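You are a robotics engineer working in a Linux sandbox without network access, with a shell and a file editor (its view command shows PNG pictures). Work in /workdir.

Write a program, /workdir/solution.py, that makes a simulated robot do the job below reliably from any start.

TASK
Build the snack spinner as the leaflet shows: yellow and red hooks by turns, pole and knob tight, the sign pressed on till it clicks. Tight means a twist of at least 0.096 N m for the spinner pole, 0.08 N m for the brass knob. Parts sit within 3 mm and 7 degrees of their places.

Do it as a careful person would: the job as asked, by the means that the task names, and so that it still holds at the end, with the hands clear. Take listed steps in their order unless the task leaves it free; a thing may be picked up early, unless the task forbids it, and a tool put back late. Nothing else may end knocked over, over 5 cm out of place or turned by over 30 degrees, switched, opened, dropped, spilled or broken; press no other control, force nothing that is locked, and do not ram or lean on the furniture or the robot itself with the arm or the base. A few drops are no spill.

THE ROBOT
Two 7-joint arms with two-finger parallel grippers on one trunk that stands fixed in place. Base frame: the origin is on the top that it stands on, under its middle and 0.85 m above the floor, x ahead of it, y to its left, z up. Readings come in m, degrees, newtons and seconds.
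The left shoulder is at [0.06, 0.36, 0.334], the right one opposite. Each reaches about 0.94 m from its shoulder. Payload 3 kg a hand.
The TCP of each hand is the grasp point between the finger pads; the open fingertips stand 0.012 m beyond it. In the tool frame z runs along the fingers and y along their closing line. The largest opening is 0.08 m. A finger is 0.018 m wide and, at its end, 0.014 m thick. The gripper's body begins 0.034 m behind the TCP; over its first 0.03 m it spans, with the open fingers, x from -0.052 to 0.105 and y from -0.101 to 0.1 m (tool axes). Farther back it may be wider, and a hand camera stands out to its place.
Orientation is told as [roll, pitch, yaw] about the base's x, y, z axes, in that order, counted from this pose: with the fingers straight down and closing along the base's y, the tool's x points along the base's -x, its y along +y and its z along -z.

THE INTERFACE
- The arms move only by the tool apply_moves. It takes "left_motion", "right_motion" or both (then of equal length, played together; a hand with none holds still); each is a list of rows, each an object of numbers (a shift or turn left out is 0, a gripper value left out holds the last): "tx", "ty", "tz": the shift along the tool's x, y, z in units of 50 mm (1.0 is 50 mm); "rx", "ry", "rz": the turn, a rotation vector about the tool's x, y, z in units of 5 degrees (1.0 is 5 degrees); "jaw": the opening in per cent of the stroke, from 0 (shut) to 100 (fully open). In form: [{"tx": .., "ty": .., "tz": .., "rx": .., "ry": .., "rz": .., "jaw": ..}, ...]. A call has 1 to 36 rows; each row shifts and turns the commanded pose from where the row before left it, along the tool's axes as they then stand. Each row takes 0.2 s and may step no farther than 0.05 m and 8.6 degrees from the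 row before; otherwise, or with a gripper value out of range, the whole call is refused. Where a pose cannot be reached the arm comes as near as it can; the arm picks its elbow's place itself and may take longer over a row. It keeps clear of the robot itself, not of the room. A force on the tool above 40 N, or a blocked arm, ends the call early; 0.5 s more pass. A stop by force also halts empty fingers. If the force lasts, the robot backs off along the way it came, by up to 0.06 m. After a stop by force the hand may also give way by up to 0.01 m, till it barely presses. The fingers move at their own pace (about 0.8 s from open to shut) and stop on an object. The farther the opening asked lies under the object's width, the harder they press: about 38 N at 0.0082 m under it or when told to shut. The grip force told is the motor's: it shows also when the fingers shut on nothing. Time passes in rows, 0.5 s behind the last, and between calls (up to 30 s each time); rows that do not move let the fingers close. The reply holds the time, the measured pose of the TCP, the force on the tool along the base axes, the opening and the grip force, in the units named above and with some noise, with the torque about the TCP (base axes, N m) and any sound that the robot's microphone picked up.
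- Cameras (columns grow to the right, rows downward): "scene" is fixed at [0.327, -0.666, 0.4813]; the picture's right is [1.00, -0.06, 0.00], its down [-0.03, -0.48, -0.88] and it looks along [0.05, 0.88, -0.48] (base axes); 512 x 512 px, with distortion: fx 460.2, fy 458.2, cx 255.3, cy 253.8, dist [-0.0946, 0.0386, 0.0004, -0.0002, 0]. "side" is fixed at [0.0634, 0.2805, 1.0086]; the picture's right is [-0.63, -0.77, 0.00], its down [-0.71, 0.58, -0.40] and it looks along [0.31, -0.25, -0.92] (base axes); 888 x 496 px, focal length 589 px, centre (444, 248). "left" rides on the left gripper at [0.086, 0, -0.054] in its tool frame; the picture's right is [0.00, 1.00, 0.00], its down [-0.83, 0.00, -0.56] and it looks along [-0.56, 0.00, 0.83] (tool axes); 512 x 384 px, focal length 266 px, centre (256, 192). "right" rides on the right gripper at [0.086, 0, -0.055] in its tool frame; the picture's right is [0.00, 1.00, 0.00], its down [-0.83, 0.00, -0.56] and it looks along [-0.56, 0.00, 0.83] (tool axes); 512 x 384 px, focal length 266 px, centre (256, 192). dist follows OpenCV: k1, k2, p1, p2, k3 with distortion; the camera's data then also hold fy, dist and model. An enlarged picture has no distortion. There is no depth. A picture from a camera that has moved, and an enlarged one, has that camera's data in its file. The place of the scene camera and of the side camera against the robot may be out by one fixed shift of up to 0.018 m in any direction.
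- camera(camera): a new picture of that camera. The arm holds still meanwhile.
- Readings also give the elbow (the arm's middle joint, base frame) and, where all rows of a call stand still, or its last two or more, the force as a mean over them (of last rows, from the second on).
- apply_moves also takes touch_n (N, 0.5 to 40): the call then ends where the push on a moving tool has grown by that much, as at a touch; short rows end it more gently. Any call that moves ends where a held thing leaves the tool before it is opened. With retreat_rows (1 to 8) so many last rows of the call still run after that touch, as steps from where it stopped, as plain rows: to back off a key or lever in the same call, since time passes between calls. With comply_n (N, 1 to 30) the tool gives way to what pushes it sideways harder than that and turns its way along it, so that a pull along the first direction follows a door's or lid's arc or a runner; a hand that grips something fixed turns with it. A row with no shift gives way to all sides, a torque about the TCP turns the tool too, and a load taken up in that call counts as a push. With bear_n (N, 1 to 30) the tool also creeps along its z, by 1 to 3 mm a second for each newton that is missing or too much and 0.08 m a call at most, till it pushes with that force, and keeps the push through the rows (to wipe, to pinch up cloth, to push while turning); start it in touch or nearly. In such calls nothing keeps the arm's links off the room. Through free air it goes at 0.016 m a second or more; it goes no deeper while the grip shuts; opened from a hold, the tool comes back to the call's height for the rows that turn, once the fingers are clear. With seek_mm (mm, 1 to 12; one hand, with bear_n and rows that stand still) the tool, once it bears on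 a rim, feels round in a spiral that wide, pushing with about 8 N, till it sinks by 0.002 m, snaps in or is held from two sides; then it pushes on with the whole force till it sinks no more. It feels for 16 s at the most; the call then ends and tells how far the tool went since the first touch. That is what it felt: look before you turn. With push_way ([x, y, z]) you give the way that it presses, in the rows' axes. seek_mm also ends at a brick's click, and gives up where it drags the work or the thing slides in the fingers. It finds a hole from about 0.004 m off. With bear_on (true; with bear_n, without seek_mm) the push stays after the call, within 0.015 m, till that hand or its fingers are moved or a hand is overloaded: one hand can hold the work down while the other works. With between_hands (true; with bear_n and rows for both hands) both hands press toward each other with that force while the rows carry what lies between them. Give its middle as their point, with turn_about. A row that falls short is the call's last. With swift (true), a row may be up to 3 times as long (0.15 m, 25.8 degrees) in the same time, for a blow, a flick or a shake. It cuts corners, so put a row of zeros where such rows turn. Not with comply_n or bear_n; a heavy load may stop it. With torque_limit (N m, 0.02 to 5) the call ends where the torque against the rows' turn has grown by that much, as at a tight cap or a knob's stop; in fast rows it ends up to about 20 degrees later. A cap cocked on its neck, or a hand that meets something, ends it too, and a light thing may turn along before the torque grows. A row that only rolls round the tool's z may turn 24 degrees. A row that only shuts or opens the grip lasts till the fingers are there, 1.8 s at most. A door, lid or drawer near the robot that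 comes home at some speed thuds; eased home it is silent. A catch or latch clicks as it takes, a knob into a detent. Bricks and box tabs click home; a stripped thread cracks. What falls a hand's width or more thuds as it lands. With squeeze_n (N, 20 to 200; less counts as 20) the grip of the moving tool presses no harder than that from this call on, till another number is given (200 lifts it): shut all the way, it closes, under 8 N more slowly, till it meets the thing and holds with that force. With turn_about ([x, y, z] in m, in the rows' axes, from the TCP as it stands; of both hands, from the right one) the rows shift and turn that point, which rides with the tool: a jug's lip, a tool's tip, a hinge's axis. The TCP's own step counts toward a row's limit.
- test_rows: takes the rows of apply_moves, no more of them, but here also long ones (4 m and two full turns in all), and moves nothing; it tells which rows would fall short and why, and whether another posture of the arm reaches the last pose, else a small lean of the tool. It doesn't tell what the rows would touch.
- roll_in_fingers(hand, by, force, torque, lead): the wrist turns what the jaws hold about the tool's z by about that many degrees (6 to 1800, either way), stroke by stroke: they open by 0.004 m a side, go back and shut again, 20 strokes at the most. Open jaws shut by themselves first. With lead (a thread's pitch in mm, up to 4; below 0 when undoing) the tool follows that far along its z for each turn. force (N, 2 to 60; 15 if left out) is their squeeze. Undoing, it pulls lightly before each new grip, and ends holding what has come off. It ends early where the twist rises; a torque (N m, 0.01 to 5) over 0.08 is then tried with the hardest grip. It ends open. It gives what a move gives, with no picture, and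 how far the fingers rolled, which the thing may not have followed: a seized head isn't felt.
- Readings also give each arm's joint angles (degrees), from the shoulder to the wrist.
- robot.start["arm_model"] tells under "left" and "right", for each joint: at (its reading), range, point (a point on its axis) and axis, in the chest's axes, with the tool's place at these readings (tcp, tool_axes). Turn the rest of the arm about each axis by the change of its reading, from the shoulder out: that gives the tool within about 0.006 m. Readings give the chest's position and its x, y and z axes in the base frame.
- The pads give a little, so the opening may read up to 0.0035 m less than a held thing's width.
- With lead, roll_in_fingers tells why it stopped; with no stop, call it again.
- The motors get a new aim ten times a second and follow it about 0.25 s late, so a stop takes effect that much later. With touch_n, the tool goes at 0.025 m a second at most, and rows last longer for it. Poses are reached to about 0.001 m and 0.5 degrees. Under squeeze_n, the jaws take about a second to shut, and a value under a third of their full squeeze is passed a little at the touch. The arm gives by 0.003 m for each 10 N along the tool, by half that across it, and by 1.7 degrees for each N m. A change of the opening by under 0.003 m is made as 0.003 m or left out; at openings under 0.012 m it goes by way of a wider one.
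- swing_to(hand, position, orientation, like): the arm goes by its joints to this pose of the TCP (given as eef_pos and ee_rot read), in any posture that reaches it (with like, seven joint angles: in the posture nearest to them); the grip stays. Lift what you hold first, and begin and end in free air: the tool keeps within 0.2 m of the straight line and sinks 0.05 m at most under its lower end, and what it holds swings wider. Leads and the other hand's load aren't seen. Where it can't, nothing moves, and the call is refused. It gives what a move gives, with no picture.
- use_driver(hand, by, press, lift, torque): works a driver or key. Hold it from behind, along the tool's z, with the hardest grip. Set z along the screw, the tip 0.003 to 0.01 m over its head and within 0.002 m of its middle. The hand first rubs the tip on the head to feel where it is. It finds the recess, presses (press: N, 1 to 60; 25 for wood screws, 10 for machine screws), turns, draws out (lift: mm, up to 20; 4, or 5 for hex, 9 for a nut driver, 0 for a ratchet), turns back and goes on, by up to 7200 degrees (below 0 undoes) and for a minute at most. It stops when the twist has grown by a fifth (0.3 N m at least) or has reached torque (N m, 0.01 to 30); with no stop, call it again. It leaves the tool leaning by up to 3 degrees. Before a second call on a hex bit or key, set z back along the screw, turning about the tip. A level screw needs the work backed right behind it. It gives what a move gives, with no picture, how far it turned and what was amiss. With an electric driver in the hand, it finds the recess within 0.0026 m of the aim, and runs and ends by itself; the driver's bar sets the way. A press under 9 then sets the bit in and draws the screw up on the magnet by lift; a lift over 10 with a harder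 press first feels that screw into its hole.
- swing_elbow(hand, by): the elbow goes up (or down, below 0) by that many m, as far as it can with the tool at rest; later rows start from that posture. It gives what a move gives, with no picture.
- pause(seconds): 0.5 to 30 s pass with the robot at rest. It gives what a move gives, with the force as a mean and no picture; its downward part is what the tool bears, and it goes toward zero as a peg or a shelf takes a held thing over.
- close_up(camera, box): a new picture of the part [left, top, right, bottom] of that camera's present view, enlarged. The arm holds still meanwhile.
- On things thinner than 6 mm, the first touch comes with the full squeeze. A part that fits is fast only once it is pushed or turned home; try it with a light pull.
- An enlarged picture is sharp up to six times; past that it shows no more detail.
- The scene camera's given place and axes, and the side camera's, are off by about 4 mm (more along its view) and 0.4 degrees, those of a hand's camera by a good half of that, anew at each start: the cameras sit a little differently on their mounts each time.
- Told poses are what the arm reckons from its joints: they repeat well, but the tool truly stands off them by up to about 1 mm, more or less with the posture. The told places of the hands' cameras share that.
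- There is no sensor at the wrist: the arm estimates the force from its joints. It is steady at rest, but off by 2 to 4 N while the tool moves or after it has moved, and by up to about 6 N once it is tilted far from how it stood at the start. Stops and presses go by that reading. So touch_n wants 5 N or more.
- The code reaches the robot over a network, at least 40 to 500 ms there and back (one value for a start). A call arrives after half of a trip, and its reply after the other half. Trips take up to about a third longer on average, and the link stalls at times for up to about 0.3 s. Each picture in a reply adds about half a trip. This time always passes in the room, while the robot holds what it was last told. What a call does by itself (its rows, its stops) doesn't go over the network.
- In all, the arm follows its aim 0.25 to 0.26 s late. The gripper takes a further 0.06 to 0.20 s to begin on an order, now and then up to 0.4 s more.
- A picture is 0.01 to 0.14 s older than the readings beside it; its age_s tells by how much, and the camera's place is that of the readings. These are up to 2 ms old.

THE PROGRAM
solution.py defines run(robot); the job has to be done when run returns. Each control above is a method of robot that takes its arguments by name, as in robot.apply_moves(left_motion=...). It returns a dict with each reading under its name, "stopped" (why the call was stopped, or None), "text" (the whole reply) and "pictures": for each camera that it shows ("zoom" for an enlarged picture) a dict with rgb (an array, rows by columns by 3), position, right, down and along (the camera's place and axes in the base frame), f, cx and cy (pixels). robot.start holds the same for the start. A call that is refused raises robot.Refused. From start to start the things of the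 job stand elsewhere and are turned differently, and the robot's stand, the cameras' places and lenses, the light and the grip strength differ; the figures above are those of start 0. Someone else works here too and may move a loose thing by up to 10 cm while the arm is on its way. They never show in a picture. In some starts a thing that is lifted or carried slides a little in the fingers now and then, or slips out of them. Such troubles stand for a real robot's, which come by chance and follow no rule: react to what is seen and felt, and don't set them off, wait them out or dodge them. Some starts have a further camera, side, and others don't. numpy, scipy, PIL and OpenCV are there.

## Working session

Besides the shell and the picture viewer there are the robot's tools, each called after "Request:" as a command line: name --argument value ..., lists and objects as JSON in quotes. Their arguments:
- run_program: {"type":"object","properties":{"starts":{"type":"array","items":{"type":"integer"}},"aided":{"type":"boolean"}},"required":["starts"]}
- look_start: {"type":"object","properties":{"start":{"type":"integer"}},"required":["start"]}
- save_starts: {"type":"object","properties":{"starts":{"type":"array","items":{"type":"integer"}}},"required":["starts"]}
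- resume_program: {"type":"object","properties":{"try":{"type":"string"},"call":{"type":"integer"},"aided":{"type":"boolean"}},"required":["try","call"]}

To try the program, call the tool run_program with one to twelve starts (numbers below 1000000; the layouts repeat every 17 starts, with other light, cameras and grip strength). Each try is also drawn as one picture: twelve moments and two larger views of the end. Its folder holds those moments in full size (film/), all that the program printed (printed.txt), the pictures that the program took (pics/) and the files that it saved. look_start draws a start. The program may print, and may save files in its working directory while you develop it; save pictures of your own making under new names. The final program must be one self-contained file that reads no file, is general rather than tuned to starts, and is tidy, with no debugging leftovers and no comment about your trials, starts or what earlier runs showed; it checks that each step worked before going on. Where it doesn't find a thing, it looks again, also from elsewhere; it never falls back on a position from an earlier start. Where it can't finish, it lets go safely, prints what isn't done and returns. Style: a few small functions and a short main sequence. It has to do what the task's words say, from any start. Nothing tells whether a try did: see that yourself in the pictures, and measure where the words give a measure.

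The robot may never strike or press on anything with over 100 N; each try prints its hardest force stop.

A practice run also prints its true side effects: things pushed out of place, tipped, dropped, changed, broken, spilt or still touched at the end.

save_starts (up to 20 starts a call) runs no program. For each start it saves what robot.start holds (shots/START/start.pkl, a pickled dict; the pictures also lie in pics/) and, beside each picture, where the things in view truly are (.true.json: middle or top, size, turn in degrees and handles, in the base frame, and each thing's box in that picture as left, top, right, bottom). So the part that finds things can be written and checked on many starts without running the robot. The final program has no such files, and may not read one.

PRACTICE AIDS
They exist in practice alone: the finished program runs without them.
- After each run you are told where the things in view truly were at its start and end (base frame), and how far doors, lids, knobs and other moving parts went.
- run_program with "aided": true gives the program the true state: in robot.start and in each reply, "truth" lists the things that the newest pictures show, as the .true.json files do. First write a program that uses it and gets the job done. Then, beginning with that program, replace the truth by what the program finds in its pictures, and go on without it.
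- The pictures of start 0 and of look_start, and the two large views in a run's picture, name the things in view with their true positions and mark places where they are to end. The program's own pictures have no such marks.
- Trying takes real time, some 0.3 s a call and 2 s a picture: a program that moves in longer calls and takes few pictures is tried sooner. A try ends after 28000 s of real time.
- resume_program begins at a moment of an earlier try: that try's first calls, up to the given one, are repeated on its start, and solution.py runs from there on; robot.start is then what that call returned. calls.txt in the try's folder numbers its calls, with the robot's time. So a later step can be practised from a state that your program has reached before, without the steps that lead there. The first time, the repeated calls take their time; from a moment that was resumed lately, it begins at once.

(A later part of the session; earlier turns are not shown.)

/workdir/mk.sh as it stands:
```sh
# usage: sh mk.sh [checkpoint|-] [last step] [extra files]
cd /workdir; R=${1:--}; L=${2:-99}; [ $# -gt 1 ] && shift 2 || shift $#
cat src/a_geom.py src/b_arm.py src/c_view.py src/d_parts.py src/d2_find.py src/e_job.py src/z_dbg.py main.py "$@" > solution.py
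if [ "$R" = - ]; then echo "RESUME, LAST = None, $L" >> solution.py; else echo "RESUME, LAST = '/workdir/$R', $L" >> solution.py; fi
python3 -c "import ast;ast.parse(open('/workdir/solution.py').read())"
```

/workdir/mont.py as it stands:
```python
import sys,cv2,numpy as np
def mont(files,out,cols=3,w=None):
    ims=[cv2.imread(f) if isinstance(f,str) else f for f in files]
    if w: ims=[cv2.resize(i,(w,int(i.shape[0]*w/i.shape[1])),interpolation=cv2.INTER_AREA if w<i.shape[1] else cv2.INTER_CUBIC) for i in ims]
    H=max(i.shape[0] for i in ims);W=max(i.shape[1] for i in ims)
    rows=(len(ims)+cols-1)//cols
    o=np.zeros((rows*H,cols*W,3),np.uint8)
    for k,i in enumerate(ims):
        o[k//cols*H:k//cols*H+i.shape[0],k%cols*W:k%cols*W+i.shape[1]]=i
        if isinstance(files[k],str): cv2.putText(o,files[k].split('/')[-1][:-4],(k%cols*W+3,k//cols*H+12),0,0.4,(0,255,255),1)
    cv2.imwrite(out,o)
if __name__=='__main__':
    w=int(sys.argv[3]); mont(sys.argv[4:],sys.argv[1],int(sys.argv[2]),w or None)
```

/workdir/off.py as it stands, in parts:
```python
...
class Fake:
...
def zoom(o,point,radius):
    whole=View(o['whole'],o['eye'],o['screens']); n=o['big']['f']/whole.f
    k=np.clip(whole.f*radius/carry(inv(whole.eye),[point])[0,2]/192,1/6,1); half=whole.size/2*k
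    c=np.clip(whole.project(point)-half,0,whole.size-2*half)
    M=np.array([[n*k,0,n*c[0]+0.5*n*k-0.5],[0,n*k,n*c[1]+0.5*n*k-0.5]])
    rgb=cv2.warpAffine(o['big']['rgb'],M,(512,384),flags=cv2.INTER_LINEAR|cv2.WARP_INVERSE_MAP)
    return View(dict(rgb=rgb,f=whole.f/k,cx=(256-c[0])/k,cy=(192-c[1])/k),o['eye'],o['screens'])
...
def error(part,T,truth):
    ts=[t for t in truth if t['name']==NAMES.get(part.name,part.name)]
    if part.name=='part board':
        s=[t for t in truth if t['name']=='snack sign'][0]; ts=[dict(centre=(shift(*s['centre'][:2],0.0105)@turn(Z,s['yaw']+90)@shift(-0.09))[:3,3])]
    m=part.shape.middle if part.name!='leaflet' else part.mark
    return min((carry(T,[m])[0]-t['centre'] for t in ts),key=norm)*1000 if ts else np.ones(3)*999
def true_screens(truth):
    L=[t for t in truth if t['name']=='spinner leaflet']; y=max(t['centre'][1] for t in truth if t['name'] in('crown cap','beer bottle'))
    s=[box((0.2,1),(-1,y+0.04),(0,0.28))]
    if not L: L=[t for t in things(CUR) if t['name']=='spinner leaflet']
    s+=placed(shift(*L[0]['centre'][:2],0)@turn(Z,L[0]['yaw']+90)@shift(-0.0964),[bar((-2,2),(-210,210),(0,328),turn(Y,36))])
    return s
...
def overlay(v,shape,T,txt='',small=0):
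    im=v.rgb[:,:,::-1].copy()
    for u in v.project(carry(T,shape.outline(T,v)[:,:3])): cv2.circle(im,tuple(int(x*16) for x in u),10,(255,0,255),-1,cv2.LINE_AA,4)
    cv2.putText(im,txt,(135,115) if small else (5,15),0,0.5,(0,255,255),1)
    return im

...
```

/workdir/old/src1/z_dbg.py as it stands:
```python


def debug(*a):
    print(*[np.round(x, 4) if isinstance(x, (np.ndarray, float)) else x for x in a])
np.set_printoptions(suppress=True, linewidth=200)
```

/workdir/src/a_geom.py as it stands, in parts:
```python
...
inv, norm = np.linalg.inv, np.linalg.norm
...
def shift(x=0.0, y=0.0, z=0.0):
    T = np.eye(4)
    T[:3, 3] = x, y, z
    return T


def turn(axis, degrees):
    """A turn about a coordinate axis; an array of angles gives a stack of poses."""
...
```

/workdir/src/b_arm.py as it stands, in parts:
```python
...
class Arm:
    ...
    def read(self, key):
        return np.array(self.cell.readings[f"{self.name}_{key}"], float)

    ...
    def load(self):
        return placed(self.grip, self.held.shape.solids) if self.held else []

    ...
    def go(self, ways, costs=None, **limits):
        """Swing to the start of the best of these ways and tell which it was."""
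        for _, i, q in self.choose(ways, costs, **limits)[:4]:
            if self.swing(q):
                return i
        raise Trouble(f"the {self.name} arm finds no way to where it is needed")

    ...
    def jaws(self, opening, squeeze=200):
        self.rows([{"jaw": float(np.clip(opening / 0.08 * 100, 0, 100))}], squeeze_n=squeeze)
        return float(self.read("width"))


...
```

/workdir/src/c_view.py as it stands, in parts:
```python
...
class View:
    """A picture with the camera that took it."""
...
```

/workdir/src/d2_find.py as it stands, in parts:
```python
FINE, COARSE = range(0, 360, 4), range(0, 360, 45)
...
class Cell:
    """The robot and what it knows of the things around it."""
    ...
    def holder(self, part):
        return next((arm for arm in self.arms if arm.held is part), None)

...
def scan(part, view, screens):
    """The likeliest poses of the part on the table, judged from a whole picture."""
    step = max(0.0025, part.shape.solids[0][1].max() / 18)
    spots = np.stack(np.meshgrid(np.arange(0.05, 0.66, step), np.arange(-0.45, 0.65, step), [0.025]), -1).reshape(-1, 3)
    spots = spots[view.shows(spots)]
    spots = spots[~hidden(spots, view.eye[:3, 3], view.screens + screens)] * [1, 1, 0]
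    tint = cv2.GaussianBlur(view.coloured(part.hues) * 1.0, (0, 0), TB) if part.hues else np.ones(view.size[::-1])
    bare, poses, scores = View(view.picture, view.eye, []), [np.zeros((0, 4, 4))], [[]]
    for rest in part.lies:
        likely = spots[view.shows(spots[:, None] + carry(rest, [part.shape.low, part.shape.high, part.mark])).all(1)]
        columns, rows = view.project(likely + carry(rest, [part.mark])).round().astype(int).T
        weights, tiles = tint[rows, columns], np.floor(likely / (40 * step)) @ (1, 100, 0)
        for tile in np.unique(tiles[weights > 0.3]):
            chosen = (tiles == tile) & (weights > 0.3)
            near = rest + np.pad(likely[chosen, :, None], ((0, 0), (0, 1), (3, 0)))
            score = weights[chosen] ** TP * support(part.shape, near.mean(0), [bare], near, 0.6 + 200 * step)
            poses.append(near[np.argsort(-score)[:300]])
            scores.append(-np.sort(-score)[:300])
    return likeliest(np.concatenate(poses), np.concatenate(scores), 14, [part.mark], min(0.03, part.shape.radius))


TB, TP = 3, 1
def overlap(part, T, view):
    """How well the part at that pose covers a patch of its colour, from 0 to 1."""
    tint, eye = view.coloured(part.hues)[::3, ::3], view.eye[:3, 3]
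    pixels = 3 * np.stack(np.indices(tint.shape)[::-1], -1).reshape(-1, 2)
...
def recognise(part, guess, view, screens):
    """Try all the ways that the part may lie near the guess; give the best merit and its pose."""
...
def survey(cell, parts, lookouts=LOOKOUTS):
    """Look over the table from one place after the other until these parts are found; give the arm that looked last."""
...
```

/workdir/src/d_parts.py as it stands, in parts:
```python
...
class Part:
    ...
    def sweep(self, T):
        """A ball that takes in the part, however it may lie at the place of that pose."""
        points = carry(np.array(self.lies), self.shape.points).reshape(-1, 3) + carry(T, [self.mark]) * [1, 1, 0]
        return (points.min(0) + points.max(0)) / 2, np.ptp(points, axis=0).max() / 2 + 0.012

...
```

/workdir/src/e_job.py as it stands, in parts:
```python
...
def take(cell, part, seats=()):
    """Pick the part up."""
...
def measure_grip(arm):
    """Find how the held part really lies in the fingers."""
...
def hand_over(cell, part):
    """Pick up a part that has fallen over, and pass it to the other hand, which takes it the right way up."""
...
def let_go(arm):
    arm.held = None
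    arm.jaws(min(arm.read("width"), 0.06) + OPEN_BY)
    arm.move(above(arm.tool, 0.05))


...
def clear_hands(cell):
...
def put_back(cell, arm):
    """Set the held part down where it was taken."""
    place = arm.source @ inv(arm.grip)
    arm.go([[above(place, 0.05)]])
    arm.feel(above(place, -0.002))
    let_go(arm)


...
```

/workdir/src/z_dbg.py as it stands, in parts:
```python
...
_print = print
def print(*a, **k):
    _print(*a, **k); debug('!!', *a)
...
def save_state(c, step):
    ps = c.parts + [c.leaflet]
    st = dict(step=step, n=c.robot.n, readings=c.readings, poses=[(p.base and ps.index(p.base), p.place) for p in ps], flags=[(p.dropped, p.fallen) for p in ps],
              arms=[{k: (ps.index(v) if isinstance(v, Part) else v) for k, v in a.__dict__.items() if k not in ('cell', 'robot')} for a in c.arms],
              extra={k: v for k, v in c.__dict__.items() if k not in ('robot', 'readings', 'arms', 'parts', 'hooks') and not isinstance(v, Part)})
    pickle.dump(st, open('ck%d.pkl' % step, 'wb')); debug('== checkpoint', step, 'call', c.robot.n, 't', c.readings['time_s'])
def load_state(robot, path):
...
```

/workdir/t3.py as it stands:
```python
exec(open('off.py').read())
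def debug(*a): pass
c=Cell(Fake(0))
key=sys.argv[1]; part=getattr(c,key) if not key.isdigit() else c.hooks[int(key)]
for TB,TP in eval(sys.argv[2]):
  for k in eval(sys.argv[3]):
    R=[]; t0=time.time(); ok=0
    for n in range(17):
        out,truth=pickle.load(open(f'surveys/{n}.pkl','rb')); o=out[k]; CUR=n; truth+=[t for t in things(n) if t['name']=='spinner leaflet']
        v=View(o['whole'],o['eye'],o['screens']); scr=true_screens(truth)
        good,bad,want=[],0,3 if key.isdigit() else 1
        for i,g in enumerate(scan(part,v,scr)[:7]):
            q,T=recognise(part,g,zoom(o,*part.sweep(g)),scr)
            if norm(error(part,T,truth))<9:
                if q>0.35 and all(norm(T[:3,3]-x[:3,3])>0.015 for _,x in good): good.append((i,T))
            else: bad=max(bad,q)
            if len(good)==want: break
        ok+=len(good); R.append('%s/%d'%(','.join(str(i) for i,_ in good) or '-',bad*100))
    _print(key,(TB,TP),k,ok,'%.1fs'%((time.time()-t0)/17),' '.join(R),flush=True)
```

```bash
cd /workdir && cat > t4.py <<'E'
exec(open('off.py').read())
def debug(*a): pass
TB,TP=5,0.5
c=Cell(Fake(0)); part=c.knob; n=CUR=13
out,truth=pickle.load(open(f'surveys/{n}.pkl','rb')); o=out[0]
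v=View(o['whole'],o['eye'],o['screens']); scr=true_screens(truth)
g=scan(part,v,scr)[0]; z=zoom(o,*part.sweep(g)); q,T=recognise(part,g,z,scr)
_print(q,error(part,T,truth),[t for t in truth if 'knob' in t['name']])
cv2.imwrite('/tmp/m.png',overlay(z,part.shape,T))
E
python3 t4.py; (timeout 570 python3 t3.py 0 "[(0.3,0),(2,0.5),(4,0.5)]" "[2]" > /tmp/a.txt 2>&1) &  cd /workdir; timeout 570 python3 t3.py 3 "[(0.3,0),(2,0.5),(4,0.5)]" "[2]" > /tmp/b.txt 2>&1; wait; cat /tmp/a.txt /tmp/b.txt
```

```text
0.6388721177558502 [2.00696824 1.32670518 8.92047742] [{'name': 'brass knob', 'centre': [0.155, -0.126, 0.013], 'size': [0.026, 0.026, 0.041], 'yaw': -2.0, 'tilt': 91, 'foot_top_z': [-0.006, 0.032]}]
0 (0.3, 0) 2 51 7.2s 0,1,2/0 0,1,2/0 0,1,3/10 0,1,2/0 0,1,2/0 0,1,2/0 0,1,2/0 0,1,2/0 0,1,2/0 0,1,2/0 0,1,2/0 0,1,2/0 0,1,2/0 0,1,2/0 0,1,2/0 0,1,2/0 0,1,2/0
0 (2, 0.5) 2 51 7.3s 0,1,2/0 0,1,2/0 0,1,2/0 0,1,2/0 0,1,2/0 0,1,2/0 0,1,2/0 0,1,2/0 0,1,2/0 0,1,2/0 0,1,2/0 0,1,2/0 0,1,2/0 0,1,2/0 0,1,2/0 0,1,2/0 0,1,2/0
0 (4, 0.5) 2 51 7.5s 0,1,2/0 0,1,2/0 0,1,2/0 0,1,2/0 0,1,2/0 0,1,2/0 0,1,2/0 0,1,2/0 0,1,2/0 0,1,2/0 0,1,2/0 0,1,2/0 0,1,2/0 0,1,2/0 0,1,2/0 0,1,2/0 0,1,2/0
3 (0.3, 0) 2 44 10.4s 2,5,6/26 0,1,3/16 3,5/18 4,5,6/21 4,5,6/26 4,5/25 4/25 2,3,4/18 2,3,6/23 4,6/25 4,5,6/25 5,6/23 4,5,6/24 3,4,6/21 3,5,6/25 5,6/21 1,5,6/24
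3 (2, 0.5) 2 51 10.0s 1,2,3/21 0,1,3/17 2,3,5/24 2,4,5/17 2,4,5/23 3,4,5/24 4,5,6/25 1,2,3/14 2,3,4/17 3,5,6/25 2,4,5/23 3,4,5/23 2,3,5/23 1,2,6/21 1,3,5/23 3,4,5/21 1,3,6/26
3 (4, 0.5) 2 50 8.9s 1,2,3/21 0,2,3/17 1,2,5/17 1,2,4/17 3,4,5/23 4,5,6/27 3,4,6/26 1,2,3/14 2,3,4/17 5,6/25 3,4,5/23 2,3,4/22 2,3,6/18 2,3,5/21 1,3,5/24 3,4,5/19 2,3,5/24
```

View /tmp/m.png

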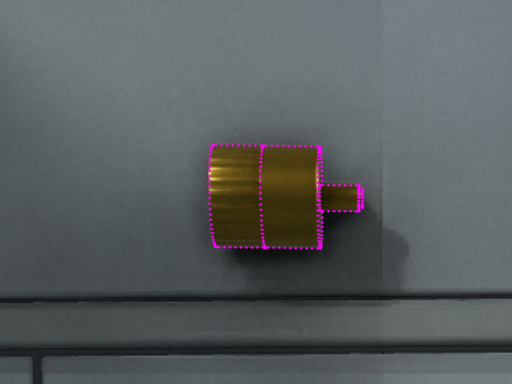

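```bash
cd /workdir && python3 - <<'E'
f='src/d2_find.py'; s=open(f).read()
s=s.replace("(0, 0), TB)","(0, 0), 4)").replace("weights[chosen] ** TP","np.sqrt(weights[chosen])").replace("weights > 0.3","weights > 0.2").replace("\n\nTB, TP = 3, 1\n","\n")
s=s.replace("min(0.03, part.shape.radius))\n\ndef overlap","min(0.03, part.shape.radius))\n\n\ndef overlap")
open(f,'w').write(s)
E
grep -n -A3 "return likeliest(np.concatenate(poses)" src/d2_find.py
cat > e13.py <<'E'


def drop(cell, part, where, tilt=0):
    """test only: take the part, carry it there and let it fall"""
    arm = cell.holder(part) or take(cell, part)
    arm.go([[shift(*where) @ turn(Z, yaw) @ turn(Y, tilt) @ inv(arm.grip)] for yaw in COARSE])
    debug("DROP", part.name, (arm.tool @ arm.grip)[:3, 3] * 1000)
    arm.robot.apply_moves(**{arm.name + "_motion": [{"jaw": 100}, {}, {}]})
    debug("  truth", [(t["name"], t["centre"], t.get("yaw"), t.get("tilt")) for t in arm.robot.camera(camera="scene").get("truth", []) if part.name.split()[-1] in t["name"]])
    try:
        arm.jaws(0)
    except Trouble as t:
        print(t)

def run(robot):
    cell, _ = load_state(robot, '/workdir/runs/064_start70/ck0.pkl')
    cell.readings.update(robot.start)
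    for k, (part, where, tilt) in enumerate(TESTS(cell)):
        try:
            drop(cell, part, where, tilt)
            clear_hands(cell)
            survey(cell, [part])
            save_state(cell, k)
            if part.fallen:
                hand_over(cell, part)
                arm = cell.holder(part)
                measure_grip(arm)
                put_back(cell, arm)
        except Trouble as trouble:
            print("FAILED", part.name, trouble)
            for arm in cell.arms:
                let_go(arm)

def TESTS(c):
    return [(c.hooks[2], (0.42, 0.05, 0.15), 0), (c.sign, (0.25, 0.0, 0.12), 20), (c.hub, (0.45, -0.02, 0.1), 70), (c.pole, (0.3, 0.0, 0.1), 25)]
E
sh mk.sh - 99 e13.py
```

```text
90:    return likeliest(np.concatenate(poses), np.concatenate(scores), 14, [part.mark], min(0.03, part.shape.radius))
91-
92-
93-def overlap(part, T, view):
```

Request:
run_program --starts '[70]' --aided true

```text
start 70: the program ran to its end; ended at 556 s after 309 calls; force stops 0; side effects: none; picture: runs/065_start70/film.png
truly, at the start (base frame, m): spinner foot middle [0.275, 0.154, 0.018], turned 177.0 degrees; bearing ring middle [0.293, -0.091, 0.009], turned 74.0 degrees; spinner hub middle [0.393, -0.091, 0.019], turned 65.0 degrees; yellow hook middle [0.245, 0.354, 0.023], turned -90.0 degrees; yellow hook middle [0.285, 0.354, 0.023], turned -90.0 degrees; red hook middle [0.325, 0.354, 0.023], turned -90.0 degrees; red hook middle [0.365, 0.354, 0.023], turned -90.0 degrees; yellow hook middle [0.405, 0.354, 0.023], turned -90.0 degrees; red hook middle [0.445, 0.354, 0.023], turned -90.0 degrees; spinner pole middle [0.401, -0.218, 0.106], turned -87.0 degrees; brass knob middle [0.307, -0.162, 0.023],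 turned 85.0 degrees; snack sign middle [0.459, -0.17, 0.042], turned -87.0 degrees; spinner leaflet middle [0.613, 0.164, 0.133], turned -88.0 degrees; hook board middle [0.345, 0.35, 0.011], turned -90.0 degrees; right curtain middle [0.176, 0.723, 0.359], slid to 0.6446 (shut 0.0, open 0.806); bean packet middle [0.18, 0.59, 0.06], turned -90.0 degrees
truly, at the end (base frame, m): spinner foot middle [0.275, 0.154, 0.018], turned 177.0 degrees; bearing ring middle [0.293, -0.091, 0.009], turned 74.0 degrees; spinner hub middle [0.468, 0.081, 0.011], turned -59.0 degrees; yellow hook middle [0.245, 0.354, 0.023], turned -90.0 degrees; yellow hook middle [0.285, 0.354, 0.023], turned -90.0 degrees; red hook middle [0.325, 0.354, 0.023], turned -90.0 degrees; red hook middle [0.365, 0.354, 0.023], turned -90.0 degrees; yellow hook middle [0.43, 0.117, 0.004], turned 16.0 degrees; red hook middle [0.445, 0.354, 0.023], turned -90.0 degrees; spinner pole middle [0.439, 0.035, 0.028], turned -53.0 degrees; brass knob middle [0.307, -0.162, 0.023], turned 95.0 degrees; snack sign middle [0.391, 0.042, 0.006], turned -5.0 degrees; pole board middle [0.369, -0.174, 0.011], turned -87.0 degrees; crown cap middle [0.392, -0.351, 0.273], turned -76.0 degrees; spinner leaflet middle [0.613, 0.164, 0.133], turned -88.0 degrees; crown cap middle [0.49, -0.343, 0.273], turned -52.0 degrees
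truly, parts that move: right curtain slides from 0 (shut) to 806 (open) mm: 644.6 at the start, 644.6 to 644.6 on the way, 644.6 at the end; ring pull turns from 0 (shut) to 85 (open) degrees: -0 at the start, -0 to -0 on the way, -0 at the end; ring pull turns from 0 (shut) to 85 (open) degrees: -0 at the start, -0 to -0 on the way, -0 at the end; ring pull turns from 0 (shut) to 85 (open) degrees: -0 at the start, -0 to -0 on the way, -0 at the end
the yellow hook slipped out of the fingers
the sign slipped out of the fingers
FAILED sign not found: sign
the hub slipped out of the fingers
the spinner pole slipped out of the fingers
```

```bash
cd /workdir; cut -c1-250 runs/065_start70/log.txt | head -90
```

```text
grip yellow hook right 1.95 tilt 15.0 [ 56.  64.  13.  59.  -7.  44. -25.] t 7.2
  locate yellow hook [0.68] [404.89 405.02  20.91] [-0.81  1.24 -0.09] [-0.   0.  -0.1]
  locate yellow hook [0.64] [404.99 404.82  21.09] [0.07 0.11 0.07] [-0.   0.  -0.1]
  shut t=18 [405.  386.1  37.8] F [0.6 2.3 0.7] w 6.8 g 44.4 | None | 
  square [-0.03  0.24 -0.11]
  lift yellow hook right -0.5
DROP yellow hook [420.24  49.53 150.21]
  truth [('yellow hook', [0.245, 0.354, 0.023], -90.0, 0), ('yellow hook', [0.285, 0.354, 0.023], -90.0, 0), ('red hook', [0.325, 0.354, 0.023], -90.0, 0), ('red hook', [0.365, 0.354, 0.023], -90.0, 0), ('yellow hook', [0.466, 0.042, 0.004], -32.0, 9
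!! the yellow hook slipped out of the fingers
  look yellow hook [0.73] [463.  40.   8.  91.]
== checkpoint 0 call 111 t 40.2
grip yellow hook right 1.62 tilt 14.5 [ 37.  26.  11. 136.  -3.   5.  -9.] t 55.6
  locate yellow hook [0.62] [422.34  68.26   2.93] [1.08 2.09 4.42] [-0.1  1.3 -2. ]
  locate yellow hook [0.62] [421.82  67.39   4.21] [ 0.01 -0.3   0.14] [-1.2 -0.4  0.5]
  shut t=66 [415.3  57.5  16.1] F [ 0.   1.3 -1.4] w 6.2 g 44.2 | None | 
  lift yellow hook right -1.4
  held yellow hook 0.57 0.57/0.59 [ 0.08 -0.15  0.32] [-0.1  0.3  0.1]
  meet 36 0.34 right [ 42.2 -29.    5.4 162.3   2.4 -13.5   0.7]
  held yellow hook 0.62 0.62/0.63 [0.15 0.24 0.64] [-0.4  0.4 -0. ]
  taker [ -3.7  -3.2  28.1 107.5  43.4  94.  -25.1]
  took t=89 [419.5  -4.  429.2] F [0.6 1.3 2. ] w 6.8 g 43.6 | None | 
  gave t=92 [357.9 -42.7 443.8] F [-1.4  1.7 -0.1] w 22.4 g 0.0 | None | 
  held yellow hook 0.61 0.61/0.61 [-0.3   0.23 -0.88] [0.  0.3 0. ]
grip sign left 1.77 tilt 15.0 [ 39.  33.  13. 111.   4.  25. -41.] t 115.3
  locate sign [0.57 0.53] [ 459.01 -169.56    9.92] [ 1.38  0.23 -0.08] [-0.2  0.  -0.2]
  locate sign [0.58 0.57] [ 459.19 -169.37    9.93] [ 0.1  -0.19 -0.09] [-0.  -0.1  0.1]
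  shut t=127 [ 459.3 -167.9   66.5] F [-0.1  0.9  0.7] w 6.0 g 43.8 | None | 
  lift sign left -0.5
DROP sign [250.     0.25 119.81]
  truth [('snack sign', [0.383, 0.003, 0.032], 3.0, 180)]
!! the sign slipped out of the fingers
  look sign [0.26 0.19 0.16 0.13]
  look sign [0.21 0.2  0.2  0.13 0.11]
  look sign [0.34 0.22]
  look sign [0.27 0.12 0.17 0.11 0.18]
  look sign [0.34 0.18 0.16 0.14 0.1  0.1 ]
  look sign [0.3  0.2  0.08 0.14 0.15 0.1 ]
  look sign [0.3  0.15 0.15 0.13 0.13]
  look sign [0.33 0.15 0.11 0.2  0.09]
!! FAILED sign not found: sign
grip hub right 1.0 tilt 17.51 [ 36.  15.   5. 142. -25.  37. -33.] t 328.3
  locate hub [0.83 0.2 ] [392.73 -94.24   8.81] [-0.6  -1.12  0.15] [-0.2  0.3 -0. ]
  locate hub [0.83 0.19] [392.78 -94.24   8.98] [-0.09 -0.    0.18] [ 0.   0.1 -0. ]
  shut t=340 [391.9 -89.2  23.1] F [-0.5  1.8  0.9] w 57.4 g 43.7 | None | 
  lift hub right -2.7
DROP hub [449.87 -19.93  99.63]
  truth []
!! the hub slipped out of the fingers
  look hub [0.85] [466.  79.  10. 180.]
== checkpoint 2 call 282 t 359.5
grip hub right 0.73 tilt 0.27 [ 49.  32.  -2. 116.   2.  32.  31.] t 369.2
  locate hub [0.8] [466.87  79.66  21.86] [-0.88  0.87  0.27] [-0.  -0.1 -0. ]
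  locate hub [0.8] [466.88  79.59  21.79] [-0.21 -0.02  0.31] [ 0. -0. -0.]
  shut t=379 [466.4  79.   18.7] F [ 1.3  2.  -1.5] w 56.8 g 43.9 | None | 
  lift hub right -0.8
  held hub 0.81 0.81/0.82 [-0.44  0.02  0.37] [-0.1  0.3  0. ]
  meet 50 0.33 right [  6.4  21.6  17.6 126.7  98.3 132.1  31.2]
  held hub 0.8 0.80/0.80 [-0.1  -0.06  0.09] [-0.2 -0.1  0. ]
  taker [ 38.3 -41.6   9.1 154.2  11.1  22.3  39.3]
  took t=406 [391.    8.2 432.1] F [0.1 0.7 1.8] w 57.0 g 44.2 | None | 
  gave t=409 [423.5 -24.3 387.2] F [-0.4  4.3 -1.9] w 71.6 g 0.0 | None | 
  held hub 0.88 0.88/0.88 [-0.13  0.19  0.02] [ 0.5  0.3 -1.3]
grip spinner pole right 0.64 tilt 0.0 [ 14. -22.   9. 159.   5.  43.  79.] t 438.8
  locate spinner pole [0.56 0.51] [ 401.04 -217.35   10.01] [1.35 0.66 0.01] [ 0.1  0.1 -0. ]
  locate spinner pole [0.54 0.52] [ 401.08 -217.4     9.74] [ 0.04 -0.05 -0.29] [0.1 0.1 0. ]
  shut t=448 [ 401.1 -217.3  174.5] F [-1.3  1.2  0.4] w 10.0 g 44.3 | None | 
  lift spinner pole right -2.9
DROP spinner pole [300.92  -0.25  99.6 ]
  truth [('spinner pole', [0.423, -0.056, 0.014], -117.0, 89), ('pole board', [0.369, -0.174, 0.011], -87.0, 0)]
!! the spinner pole slipped out of the fingers
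  look spinner pole [0.28 0.53] [420. -56.  15.  90.]
== checkpoint 3 call 352 t 466.5
grip spinner pole right 0.79 tilt 0.33 [ 20.  19.  20. 143. -18.  20. -97.] t 505.2
  locate spinner pole [0.58] [337.12 -11.78  12.46] [2.29 1.22 1.72] [ 0.  -1.2  0. ]
  locate spinner pole [0.59] [337.19 -11.75  12.61] [-0.02  0.05 -0.15] [-0.  -0.1  0. ]
  shut t=512 [399.6 -43.4  16.1] F [-1.2  1.   2.9] w 14.8 g 43.3 | None | 
  lift spinner pole right -1.0
  held spinner pole 0.51 0.51/0.54 [-0.07  0.09  0.27] [-0.  -0.2  0.2]
  meet 45 0.51 right [  18.1  -28.1   26.3  147.   -32.8   -1.4 -169.2]
  held spinner pole 0.57 0.30/0.57 [-2.59 -0.17  1.03] [ 0.  -2.2 -0.1]
  taker [  4.8 -36.7   3.6 128.6  48.8  84.3  78.8]
  took t=536 [402.  119.5 532.7] F [0.7 1.4 2.4] w 10.0 g 43.8 | None | 
  gave t=539 [363.6  23.6 495.3] F [ 1.3  1.4 -2.4] w 29.8 g 0.1 | None | 
  held spinner pole 0.51 0.51/0.60 [0.16 0.12 0.6 ] [-0.2  0.3 -0. ]
```

View /workdir/runs/065_start70/film.png

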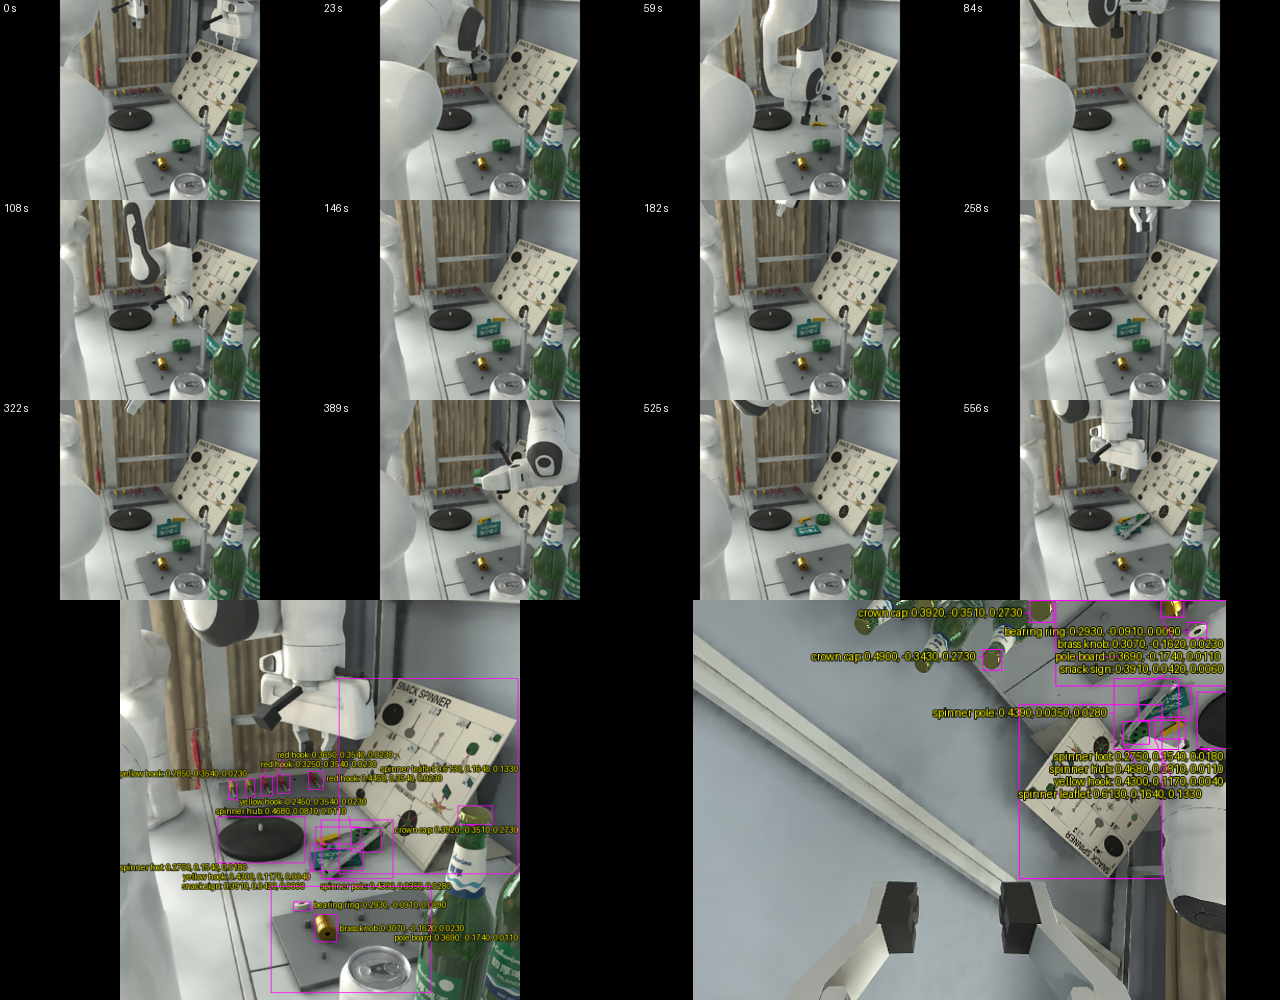

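```bash
cd /workdir && sh mk.sh; cp -r src old/src_066
```

```text
(no output)
```

Request:
run_program --starts '[87,71,74,76,77,78]'

```text
start 87: the program ran to its end; ended at 1424 s after 1001 calls; force stops 0; side effects: none; picture: runs/066_start87/film.png
truly, at the start (base frame, m): spinner foot middle [0.274, 0.155, 0.018], turned 177.0 degrees; bearing ring middle [0.293, -0.091, 0.009], turned 74.0 degrees; spinner hub middle [0.393, -0.091, 0.019], turned 65.0 degrees; yellow hook middle [0.245, 0.354, 0.023], turned -90.0 degrees; yellow hook middle [0.285, 0.354, 0.023], turned -90.0 degrees; red hook middle [0.325, 0.354, 0.023], turned -90.0 degrees; red hook middle [0.365, 0.354, 0.023], turned -90.0 degrees; yellow hook middle [0.405, 0.354, 0.023], turned -90.0 degrees; red hook middle [0.445, 0.354, 0.023], turned -90.0 degrees; spinner pole middle [0.401, -0.218, 0.106], turned -87.0 degrees; brass knob middle [0.307, -0.162, 0.023], turned 85.0 degrees; snack sign middle [0.459, -0.17, 0.042], turned -87.0 degrees; hook board middle [0.345, 0.35, 0.011], turned -90.0 degrees; spinner leaflet middle [0.613, 0.165, 0.133], turned -88.0 degrees; bean packet middle [0.18, 0.59, 0.06], turned -90.0 degrees; right curtain middle [0.175, 0.723, 0.359], slid to 0.6446 (shut 0.0, open 0.806)
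truly, at the end (base frame, m): spinner foot middle [0.275, 0.154, 0.018], turned 177.0 degrees; bearing ring middle [0.274, 0.154, 0.176], turned 15.0 degrees; spinner hub middle [0.275, 0.154, 0.191], turned -47.0 degrees; yellow hook middle [0.206, 0.139, 0.202], turned -167.0 degrees; yellow hook middle [0.296, 0.221, 0.202], turned 73.0 degrees; red hook middle [0.254, 0.087, 0.202], turned -107.0 degrees; red hook middle [0.227, 0.206, 0.202], turned 133.0 degrees; yellow hook middle [0.322, 0.102, 0.202], turned -47.0 degrees; red hook middle [0.343, 0.169, 0.202], turned 13.0 degrees; spinner pole middle [0.275, 0.154, 0.118], turned 62.0 degrees; brass knob middle [0.275, 0.154, 0.224], turned -36.0 degrees; snack sign middle [0.275, 0.154, 0.266], turned -108.0 degrees; crown cap middle [0.392, -0.351, 0.273], turned -76.0 degrees; crown cap middle [0.421, -0.485, 0.273], turned -98.0 degrees; crown cap middle [0.49, -0.343, 0.273], turned -52.0 degrees; crown cap middle [0.513, -0.463, 0.273], turned -112.0 degrees
truly, parts that move: right curtain slides from 0 (shut) to 806 (open) mm: 644.6 at the start, 644.6 to 644.6 on the way, 644.6 at the end; ring pull turns from 0 (shut) to 85 (open) degrees: -0 at the start, -0 to -0 on the way, -0 at the end
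DONE

start 71: the program ran to its end; ended at 1473 s after 954 calls; force stops 0; side effects: none; picture: runs/066_start71/film.png
truly, at the start (base frame, m): spinner foot middle [0.274, 0.104, 0.018], turned -131.0 degrees; bearing ring middle [0.259, -0.153, 0.014], turned 135.0 degrees; spinner hub middle [0.356, -0.095, 0.021], turned -87.0 degrees; yellow hook middle [0.245, 0.354, 0.023], turned -90.0 degrees; yellow hook middle [0.285, 0.354, 0.023], turned -90.0 degrees; red hook middle [0.325, 0.354, 0.023], turned -90.0 degrees; red hook middle [0.365, 0.354, 0.023], turned -90.0 degrees; yellow hook middle [0.405, 0.354, 0.023], turned -90.0 degrees; red hook middle [0.445, 0.354, 0.023], turned -90.0 degrees; spinner pole middle [0.389, -0.163, 0.106], turned -87.0 degrees; brass knob middle [0.325, -0.174, 0.023], turned 39.0 degrees; snack sign middle [0.447, -0.116, 0.042], turned -87.0 degrees; spinner leaflet middle [0.62, 0.066, 0.133], turned -88.0 degrees; hook board middle [0.345, 0.35, 0.011], turned -90.0 degrees; right curtain middle [0.176, 0.723, 0.359], slid to 0.6446 (shut 0.0, open 0.806); bean packet middle [0.18, 0.59, 0.06], turned -90.0 degrees
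truly, at the end (base frame, m): spinner foot middle [0.274, 0.104, 0.018], turned -131.0 degrees; bearing ring middle [0.273, 0.104, 0.176], turned -34.0 degrees; spinner hub middle [0.274, 0.104, 0.191], turned 104.0 degrees; yellow hook middle [0.206, 0.123, 0.202], turned 164.0 degrees; yellow hook middle [0.324, 0.153, 0.202], turned 44.0 degrees; red hook middle [0.341, 0.085, 0.202], turned -16.0 degrees; red hook middle [0.256, 0.172, 0.202], turned 104.0 degrees; yellow hook middle [0.291, 0.036, 0.202], turned -76.0 degrees; red hook middle [0.224, 0.055, 0.202], turned -136.0 degrees; spinner pole middle [0.274, 0.104, 0.118], turned 3.0 degrees; brass knob middle [0.274, 0.104, 0.224], turned -82.0 degrees; snack sign middle [0.274, 0.104, 0.266], turned -16.0 degrees; crown cap middle [0.392, -0.351, 0.273], turned -76.0 degrees; crown cap middle [0.421, -0.485, 0.273], turned -98.0 degrees; crown cap middle [0.49, -0.343, 0.273], turned -52.0 degrees; crown cap middle [0.513, -0.463, 0.273], turned -112.0 degrees
truly, parts that move: right curtain slides from 0 (shut) to 806 (open) mm: 644.6 at the start, 644.6 to 644.6 on the way, 644.6 at the end; ring pull turns from 0 (shut) to 85 (open) degrees: -0 at the start, -0 to -0 on the way, -0 at the end
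DONE

start 74: the program ran to its end; ended at 1493 s after 1020 calls; force stops 0; side effects: none; picture: runs/066_start74/film.png
truly, at the start (base frame, m): spinner foot middle [0.325, 0.109, 0.018], turned -14.0 degrees; bearing ring middle [0.233, -0.132, 0.014], turned -75.0 degrees; spinner hub middle [0.321, -0.07, 0.02], turned 97.0 degrees; yellow hook middle [0.25, 0.372, 0.023], turned -98.0 degrees; yellow hook middle [0.289, 0.367, 0.023], turned -98.0 degrees; red hook middle [0.329, 0.361, 0.023], turned -98.0 degrees; red hook middle [0.369, 0.356, 0.023], turned -98.0 degrees; yellow hook middle [0.408, 0.35, 0.023], turned -98.0 degrees; red hook middle [0.448, 0.345, 0.023], turned -98.0 degrees; spinner pole middle [0.382, -0.195, 0.106], turned -89.0 degrees; brass knob middle [0.248, -0.218, 0.023], turned -101.0 degrees; snack sign middle [0.441, -0.148, 0.042], turned -89.0 degrees; spinner leaflet middle [0.634, 0.108, 0.133], turned -92.0 degrees; pole board middle [0.351, -0.15, 0.011], turned -89.0 degrees; hook board middle [0.348, 0.354, 0.011], turned -98.0 degrees; crown cap middle [0.392, -0.351, 0.273], turned -76.0 degrees
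truly, at the end (base frame, m): spinner foot middle [0.325, 0.109, 0.018], turned -15.0 degrees; bearing ring middle [0.325, 0.109, 0.176], turned -86.0 degrees; spinner hub middle [0.326, 0.109, 0.191], turned 139.0 degrees; yellow hook middle [0.273, 0.155, 0.202], turned 139.0 degrees; yellow hook middle [0.392, 0.132, 0.202], turned 19.0 degrees; red hook middle [0.379, 0.064, 0.202], turned -41.0 degrees; red hook middle [0.259, 0.086, 0.202], turned -161.0 degrees; yellow hook middle [0.313, 0.04, 0.202], turned -101.0 degrees; red hook middle [0.339, 0.178, 0.202], turned 79.0 degrees; spinner pole middle [0.325, 0.109, 0.118], turned 60.0 degrees; brass knob middle [0.325, 0.109, 0.224], turned 16.0 degrees; snack sign middle [0.325, 0.109, 0.266], turned -101.0 degrees; crown cap middle [0.392, -0.351, 0.273], turned -76.0 degrees; crown cap middle [0.49, -0.343, 0.273], turned -52.0 degrees; crown cap middle [0.513, -0.463, 0.273], turned -112.0 degrees
truly, parts that move: ring pull turns from 0 (shut) to 85 (open) degrees: -0 at the start, -0 to -0 on the way, -0 at the end; right curtain slides from 0 (shut) to 806 (open) mm: 644.6 at the start, 644.6 to 644.6 on the way, 644.6 at the end
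DONE

start 76: the program ran to its end; ended at 1453 s after 1045 calls; force stops 0; side effects: none; picture: runs/066_start76/film.png
truly, at the start (base frame, m): spinner foot middle [0.362, 0.165, 0.018], turned -113.0 degrees; bearing ring middle [0.231, -0.117, 0.011], turned 74.0 degrees; spinner hub middle [0.36, -0.027, 0.021], turned -138.0 degrees; yellow hook middle [0.257, 0.397, 0.023], turned -85.0 degrees; yellow hook middle [0.297, 0.4, 0.023], turned -85.0 degrees; red hook middle [0.336, 0.403, 0.023], turned -85.0 degrees; red hook middle [0.376, 0.407, 0.023], turned -85.0 degrees; yellow hook middle [0.416, 0.41, 0.023], turned -85.0 degrees; red hook middle [0.456, 0.413, 0.023], turned -85.0 degrees; spinner pole middle [0.391, -0.139, 0.106], turned -93.0 degrees; brass knob middle [0.277, -0.077, 0.023], turned 0.0 degrees; snack sign middle [0.454, -0.098, 0.042], turned -93.0 degrees; spinner leaflet middle [0.613, 0.112, 0.133], turned -92.0 degrees; hook board middle [0.357, 0.401, 0.011], turned -85.0 degrees; right curtain middle [0.175, 0.773, 0.359], slid to 0.6446 (shut 0.0, open 0.806); bean packet middle [0.18, 0.64, 0.06], turned -90.0 degrees
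truly, at the end (base frame, m): spinner foot middle [0.362, 0.165, 0.018], turned -113.0 degrees; bearing ring middle [0.362, 0.165, 0.176], turned -47.0 degrees; spinner hub middle [0.362, 0.165, 0.191], turned 169.0 degrees; yellow hook middle [0.409, 0.218, 0.202], turned 49.0 degrees; yellow hook middle [0.293, 0.178, 0.202], turned 169.0 degrees; red hook middle [0.431, 0.151, 0.202], turned -11.0 degrees; red hook middle [0.34, 0.231, 0.202], turned 109.0 degrees; yellow hook middle [0.385, 0.098, 0.202], turned -71.0 degrees; red hook middle [0.316, 0.112, 0.202], turned -131.0 degrees; spinner pole middle [0.362, 0.165, 0.118], turned -62.0 degrees; brass knob middle [0.362, 0.165, 0.224], turned -39.0 degrees; snack sign middle [0.362, 0.165, 0.266], turned -71.0 degrees; crown cap middle [0.392, -0.301, 0.273], turned -76.0 degrees; crown cap middle [0.49, -0.293, 0.273], turned -52.0 degrees; crown cap middle [0.513, -0.413, 0.273], turned -112.0 degrees
truly, parts that move: right curtain slides from 0 (shut) to 806 (open) mm: 644.6 at the start, 644.6 to 644.6 on the way, 644.6 at the end; ring pull turns from 0 (shut) to 85 (open) degrees: -0 at the start, -0 to -0 on the way, -0 at the end
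DONE

start 77: the program ran to its end; ended at 1457 s after 1009 calls; force stops 1, the hardest at 40 N; side effects: none; picture: runs/066_start77/film.png
truly, at the start (base frame, m): spinner foot middle [0.244, 0.098, 0.018], turned -106.0 degrees; bearing ring middle [0.483, -0.134, 0.011], turned -180.0 degrees; spinner hub middle [0.35, -0.07, 0.02], turned 103.0 degrees; yellow hook middle [0.239, 0.359, 0.023], turned -94.0 degrees; yellow hook middle [0.279, 0.356, 0.023], turned -94.0 degrees; red hook middle [0.319, 0.353, 0.023], turned -94.0 degrees; red hook middle [0.359, 0.351, 0.023], turned -94.0 degrees; yellow hook middle [0.399, 0.348, 0.023], turned -94.0 degrees; red hook middle [0.439, 0.345, 0.023], turned -94.0 degrees; spinner pole middle [0.35, -0.204, 0.106], turned -111.0 degrees; brass knob middle [0.27, -0.162, 0.023], turned 95.0 degrees; snack sign middle [0.422, -0.183, 0.042], turned -111.0 degrees; spinner leaflet middle [0.624, 0.095, 0.133], turned -93.0 degrees; hook board middle [0.339, 0.348, 0.011], turned -94.0 degrees; bean packet middle [0.18, 0.59, 0.06], turned -90.0 degrees; right curtain middle [0.176, 0.723, 0.359], slid to 0.6446 (shut 0.0, open 0.806)
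truly, at the end (base frame, m): spinner foot middle [0.243, 0.1, 0.018], turned -107.0 degrees; bearing ring middle [0.243, 0.101, 0.176], turned -95.0 degrees; spinner hub middle [0.244, 0.1, 0.191], turned -76.0 degrees; yellow hook middle [0.294, 0.149, 0.202], turned 44.0 degrees; yellow hook middle [0.176, 0.12, 0.202], turned 164.0 degrees; red hook middle [0.311, 0.081, 0.202], turned -16.0 degrees; red hook middle [0.227, 0.168, 0.202], turned 104.0 degrees; yellow hook middle [0.261, 0.032, 0.202], turned -76.0 degrees; red hook middle [0.193, 0.052, 0.202], turned -136.0 degrees; spinner pole middle [0.243, 0.1, 0.118], turned 71.0 degrees; brass knob middle [0.243, 0.1, 0.224], turned -13.0 degrees; snack sign middle [0.243, 0.1, 0.266], turned -76.0 degrees; crown cap middle [0.392, -0.351, 0.273], turned -76.0 degrees; crown cap middle [0.49, -0.343, 0.273], turned -52.0 degrees; crown cap middle [0.513, -0.463, 0.273], turned -112.0 degrees
truly, parts that move: right curtain slides from 0 (shut) to 806 (open) mm: 644.6 at the start, 644.6 to 644.6 on the way, 644.6 at the end; ring pull turns from 0 (shut) to 85 (open) degrees: -0 at the start, -0 to -0 on the way, -0 at the end
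DONE

start 78: the program ran to its end; ended at 1649 s after 1084 calls; force stops 0; side effects: none; picture: runs/066_start78/film.png
truly, at the start (base frame, m): spinner foot middle [0.33, 0.143, 0.018], turned 85.0 degrees; bearing ring middle [0.427, -0.081, 0.012], turned 127.0 degrees; spinner hub middle [0.329, -0.129, 0.021], turned -93.0 degrees; yellow hook middle [0.256, 0.358, 0.023], turned -92.0 degrees; yellow hook middle [0.296, 0.357, 0.023], turned -92.0 degrees; red hook middle [0.336, 0.355, 0.023], turned -92.0 degrees; red hook middle [0.376, 0.354, 0.023], turned -92.0 degrees; yellow hook middle [0.416, 0.352, 0.023], turned -92.0 degrees; red hook middle [0.456, 0.351, 0.023], turned -92.0 degrees; spinner pole middle [0.356, -0.201, 0.106], turned -93.0 degrees; brass knob middle [0.286, -0.227, 0.023], turned -115.0 degrees; snack sign middle [0.418, -0.16, 0.042], turned -93.0 degrees; spinner leaflet middle [0.599, 0.099, 0.133], turned -90.0 degrees; hook board middle [0.356, 0.35, 0.011], turned -92.0 degrees; bean packet middle [0.18, 0.59, 0.06], turned -90.0 degrees; right curtain middle [0.176, 0.723, 0.359], slid to 0.6446 (shut 0.0, open 0.806)
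truly, at the end (base frame, m): spinner foot middle [0.33, 0.143, 0.018], turned 85.0 degrees; bearing ring middle [0.331, 0.143, 0.176], turned 101.0 degrees; spinner hub middle [0.331, 0.143, 0.191], turned -143.0 degrees; yellow hook middle [0.322, 0.213, 0.202], turned 97.0 degrees; yellow hook middle [0.396, 0.116, 0.202], turned -23.0 degrees; red hook middle [0.34, 0.074, 0.202], turned -83.0 degrees; red hook middle [0.387, 0.186, 0.202], turned 37.0 degrees; yellow hook middle [0.275, 0.101, 0.202], turned -143.0 degrees; red hook middle [0.266, 0.17, 0.202], turned 157.0 degrees; spinner pole middle [0.33, 0.143, 0.118], turned 72.0 degrees; brass knob middle [0.33, 0.143, 0.224], turned -43.0 degrees; snack sign middle [0.33, 0.143, 0.266], turned -83.0 degrees; crown cap middle [0.392, -0.351, 0.273], turned -76.0 degrees; crown cap middle [0.421, -0.485, 0.273], turned -98.0 degrees; crown cap middle [0.49, -0.343, 0.273], turned -52.0 degrees; crown cap middle [0.513, -0.463, 0.273], turned -112.0 degrees
truly, parts that move: right curtain slides from 0 (shut) to 806 (open) mm: 644.6 at the start, 644.6 to 644.6 on the way, 644.6 at the end; ring pull turns from 0 (shut) to 85 (open) degrees: -0 at the start, -0 to -0 on the way, -0 at the end
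brass knob: the brass knob slipped out of the fingers
DONE
```

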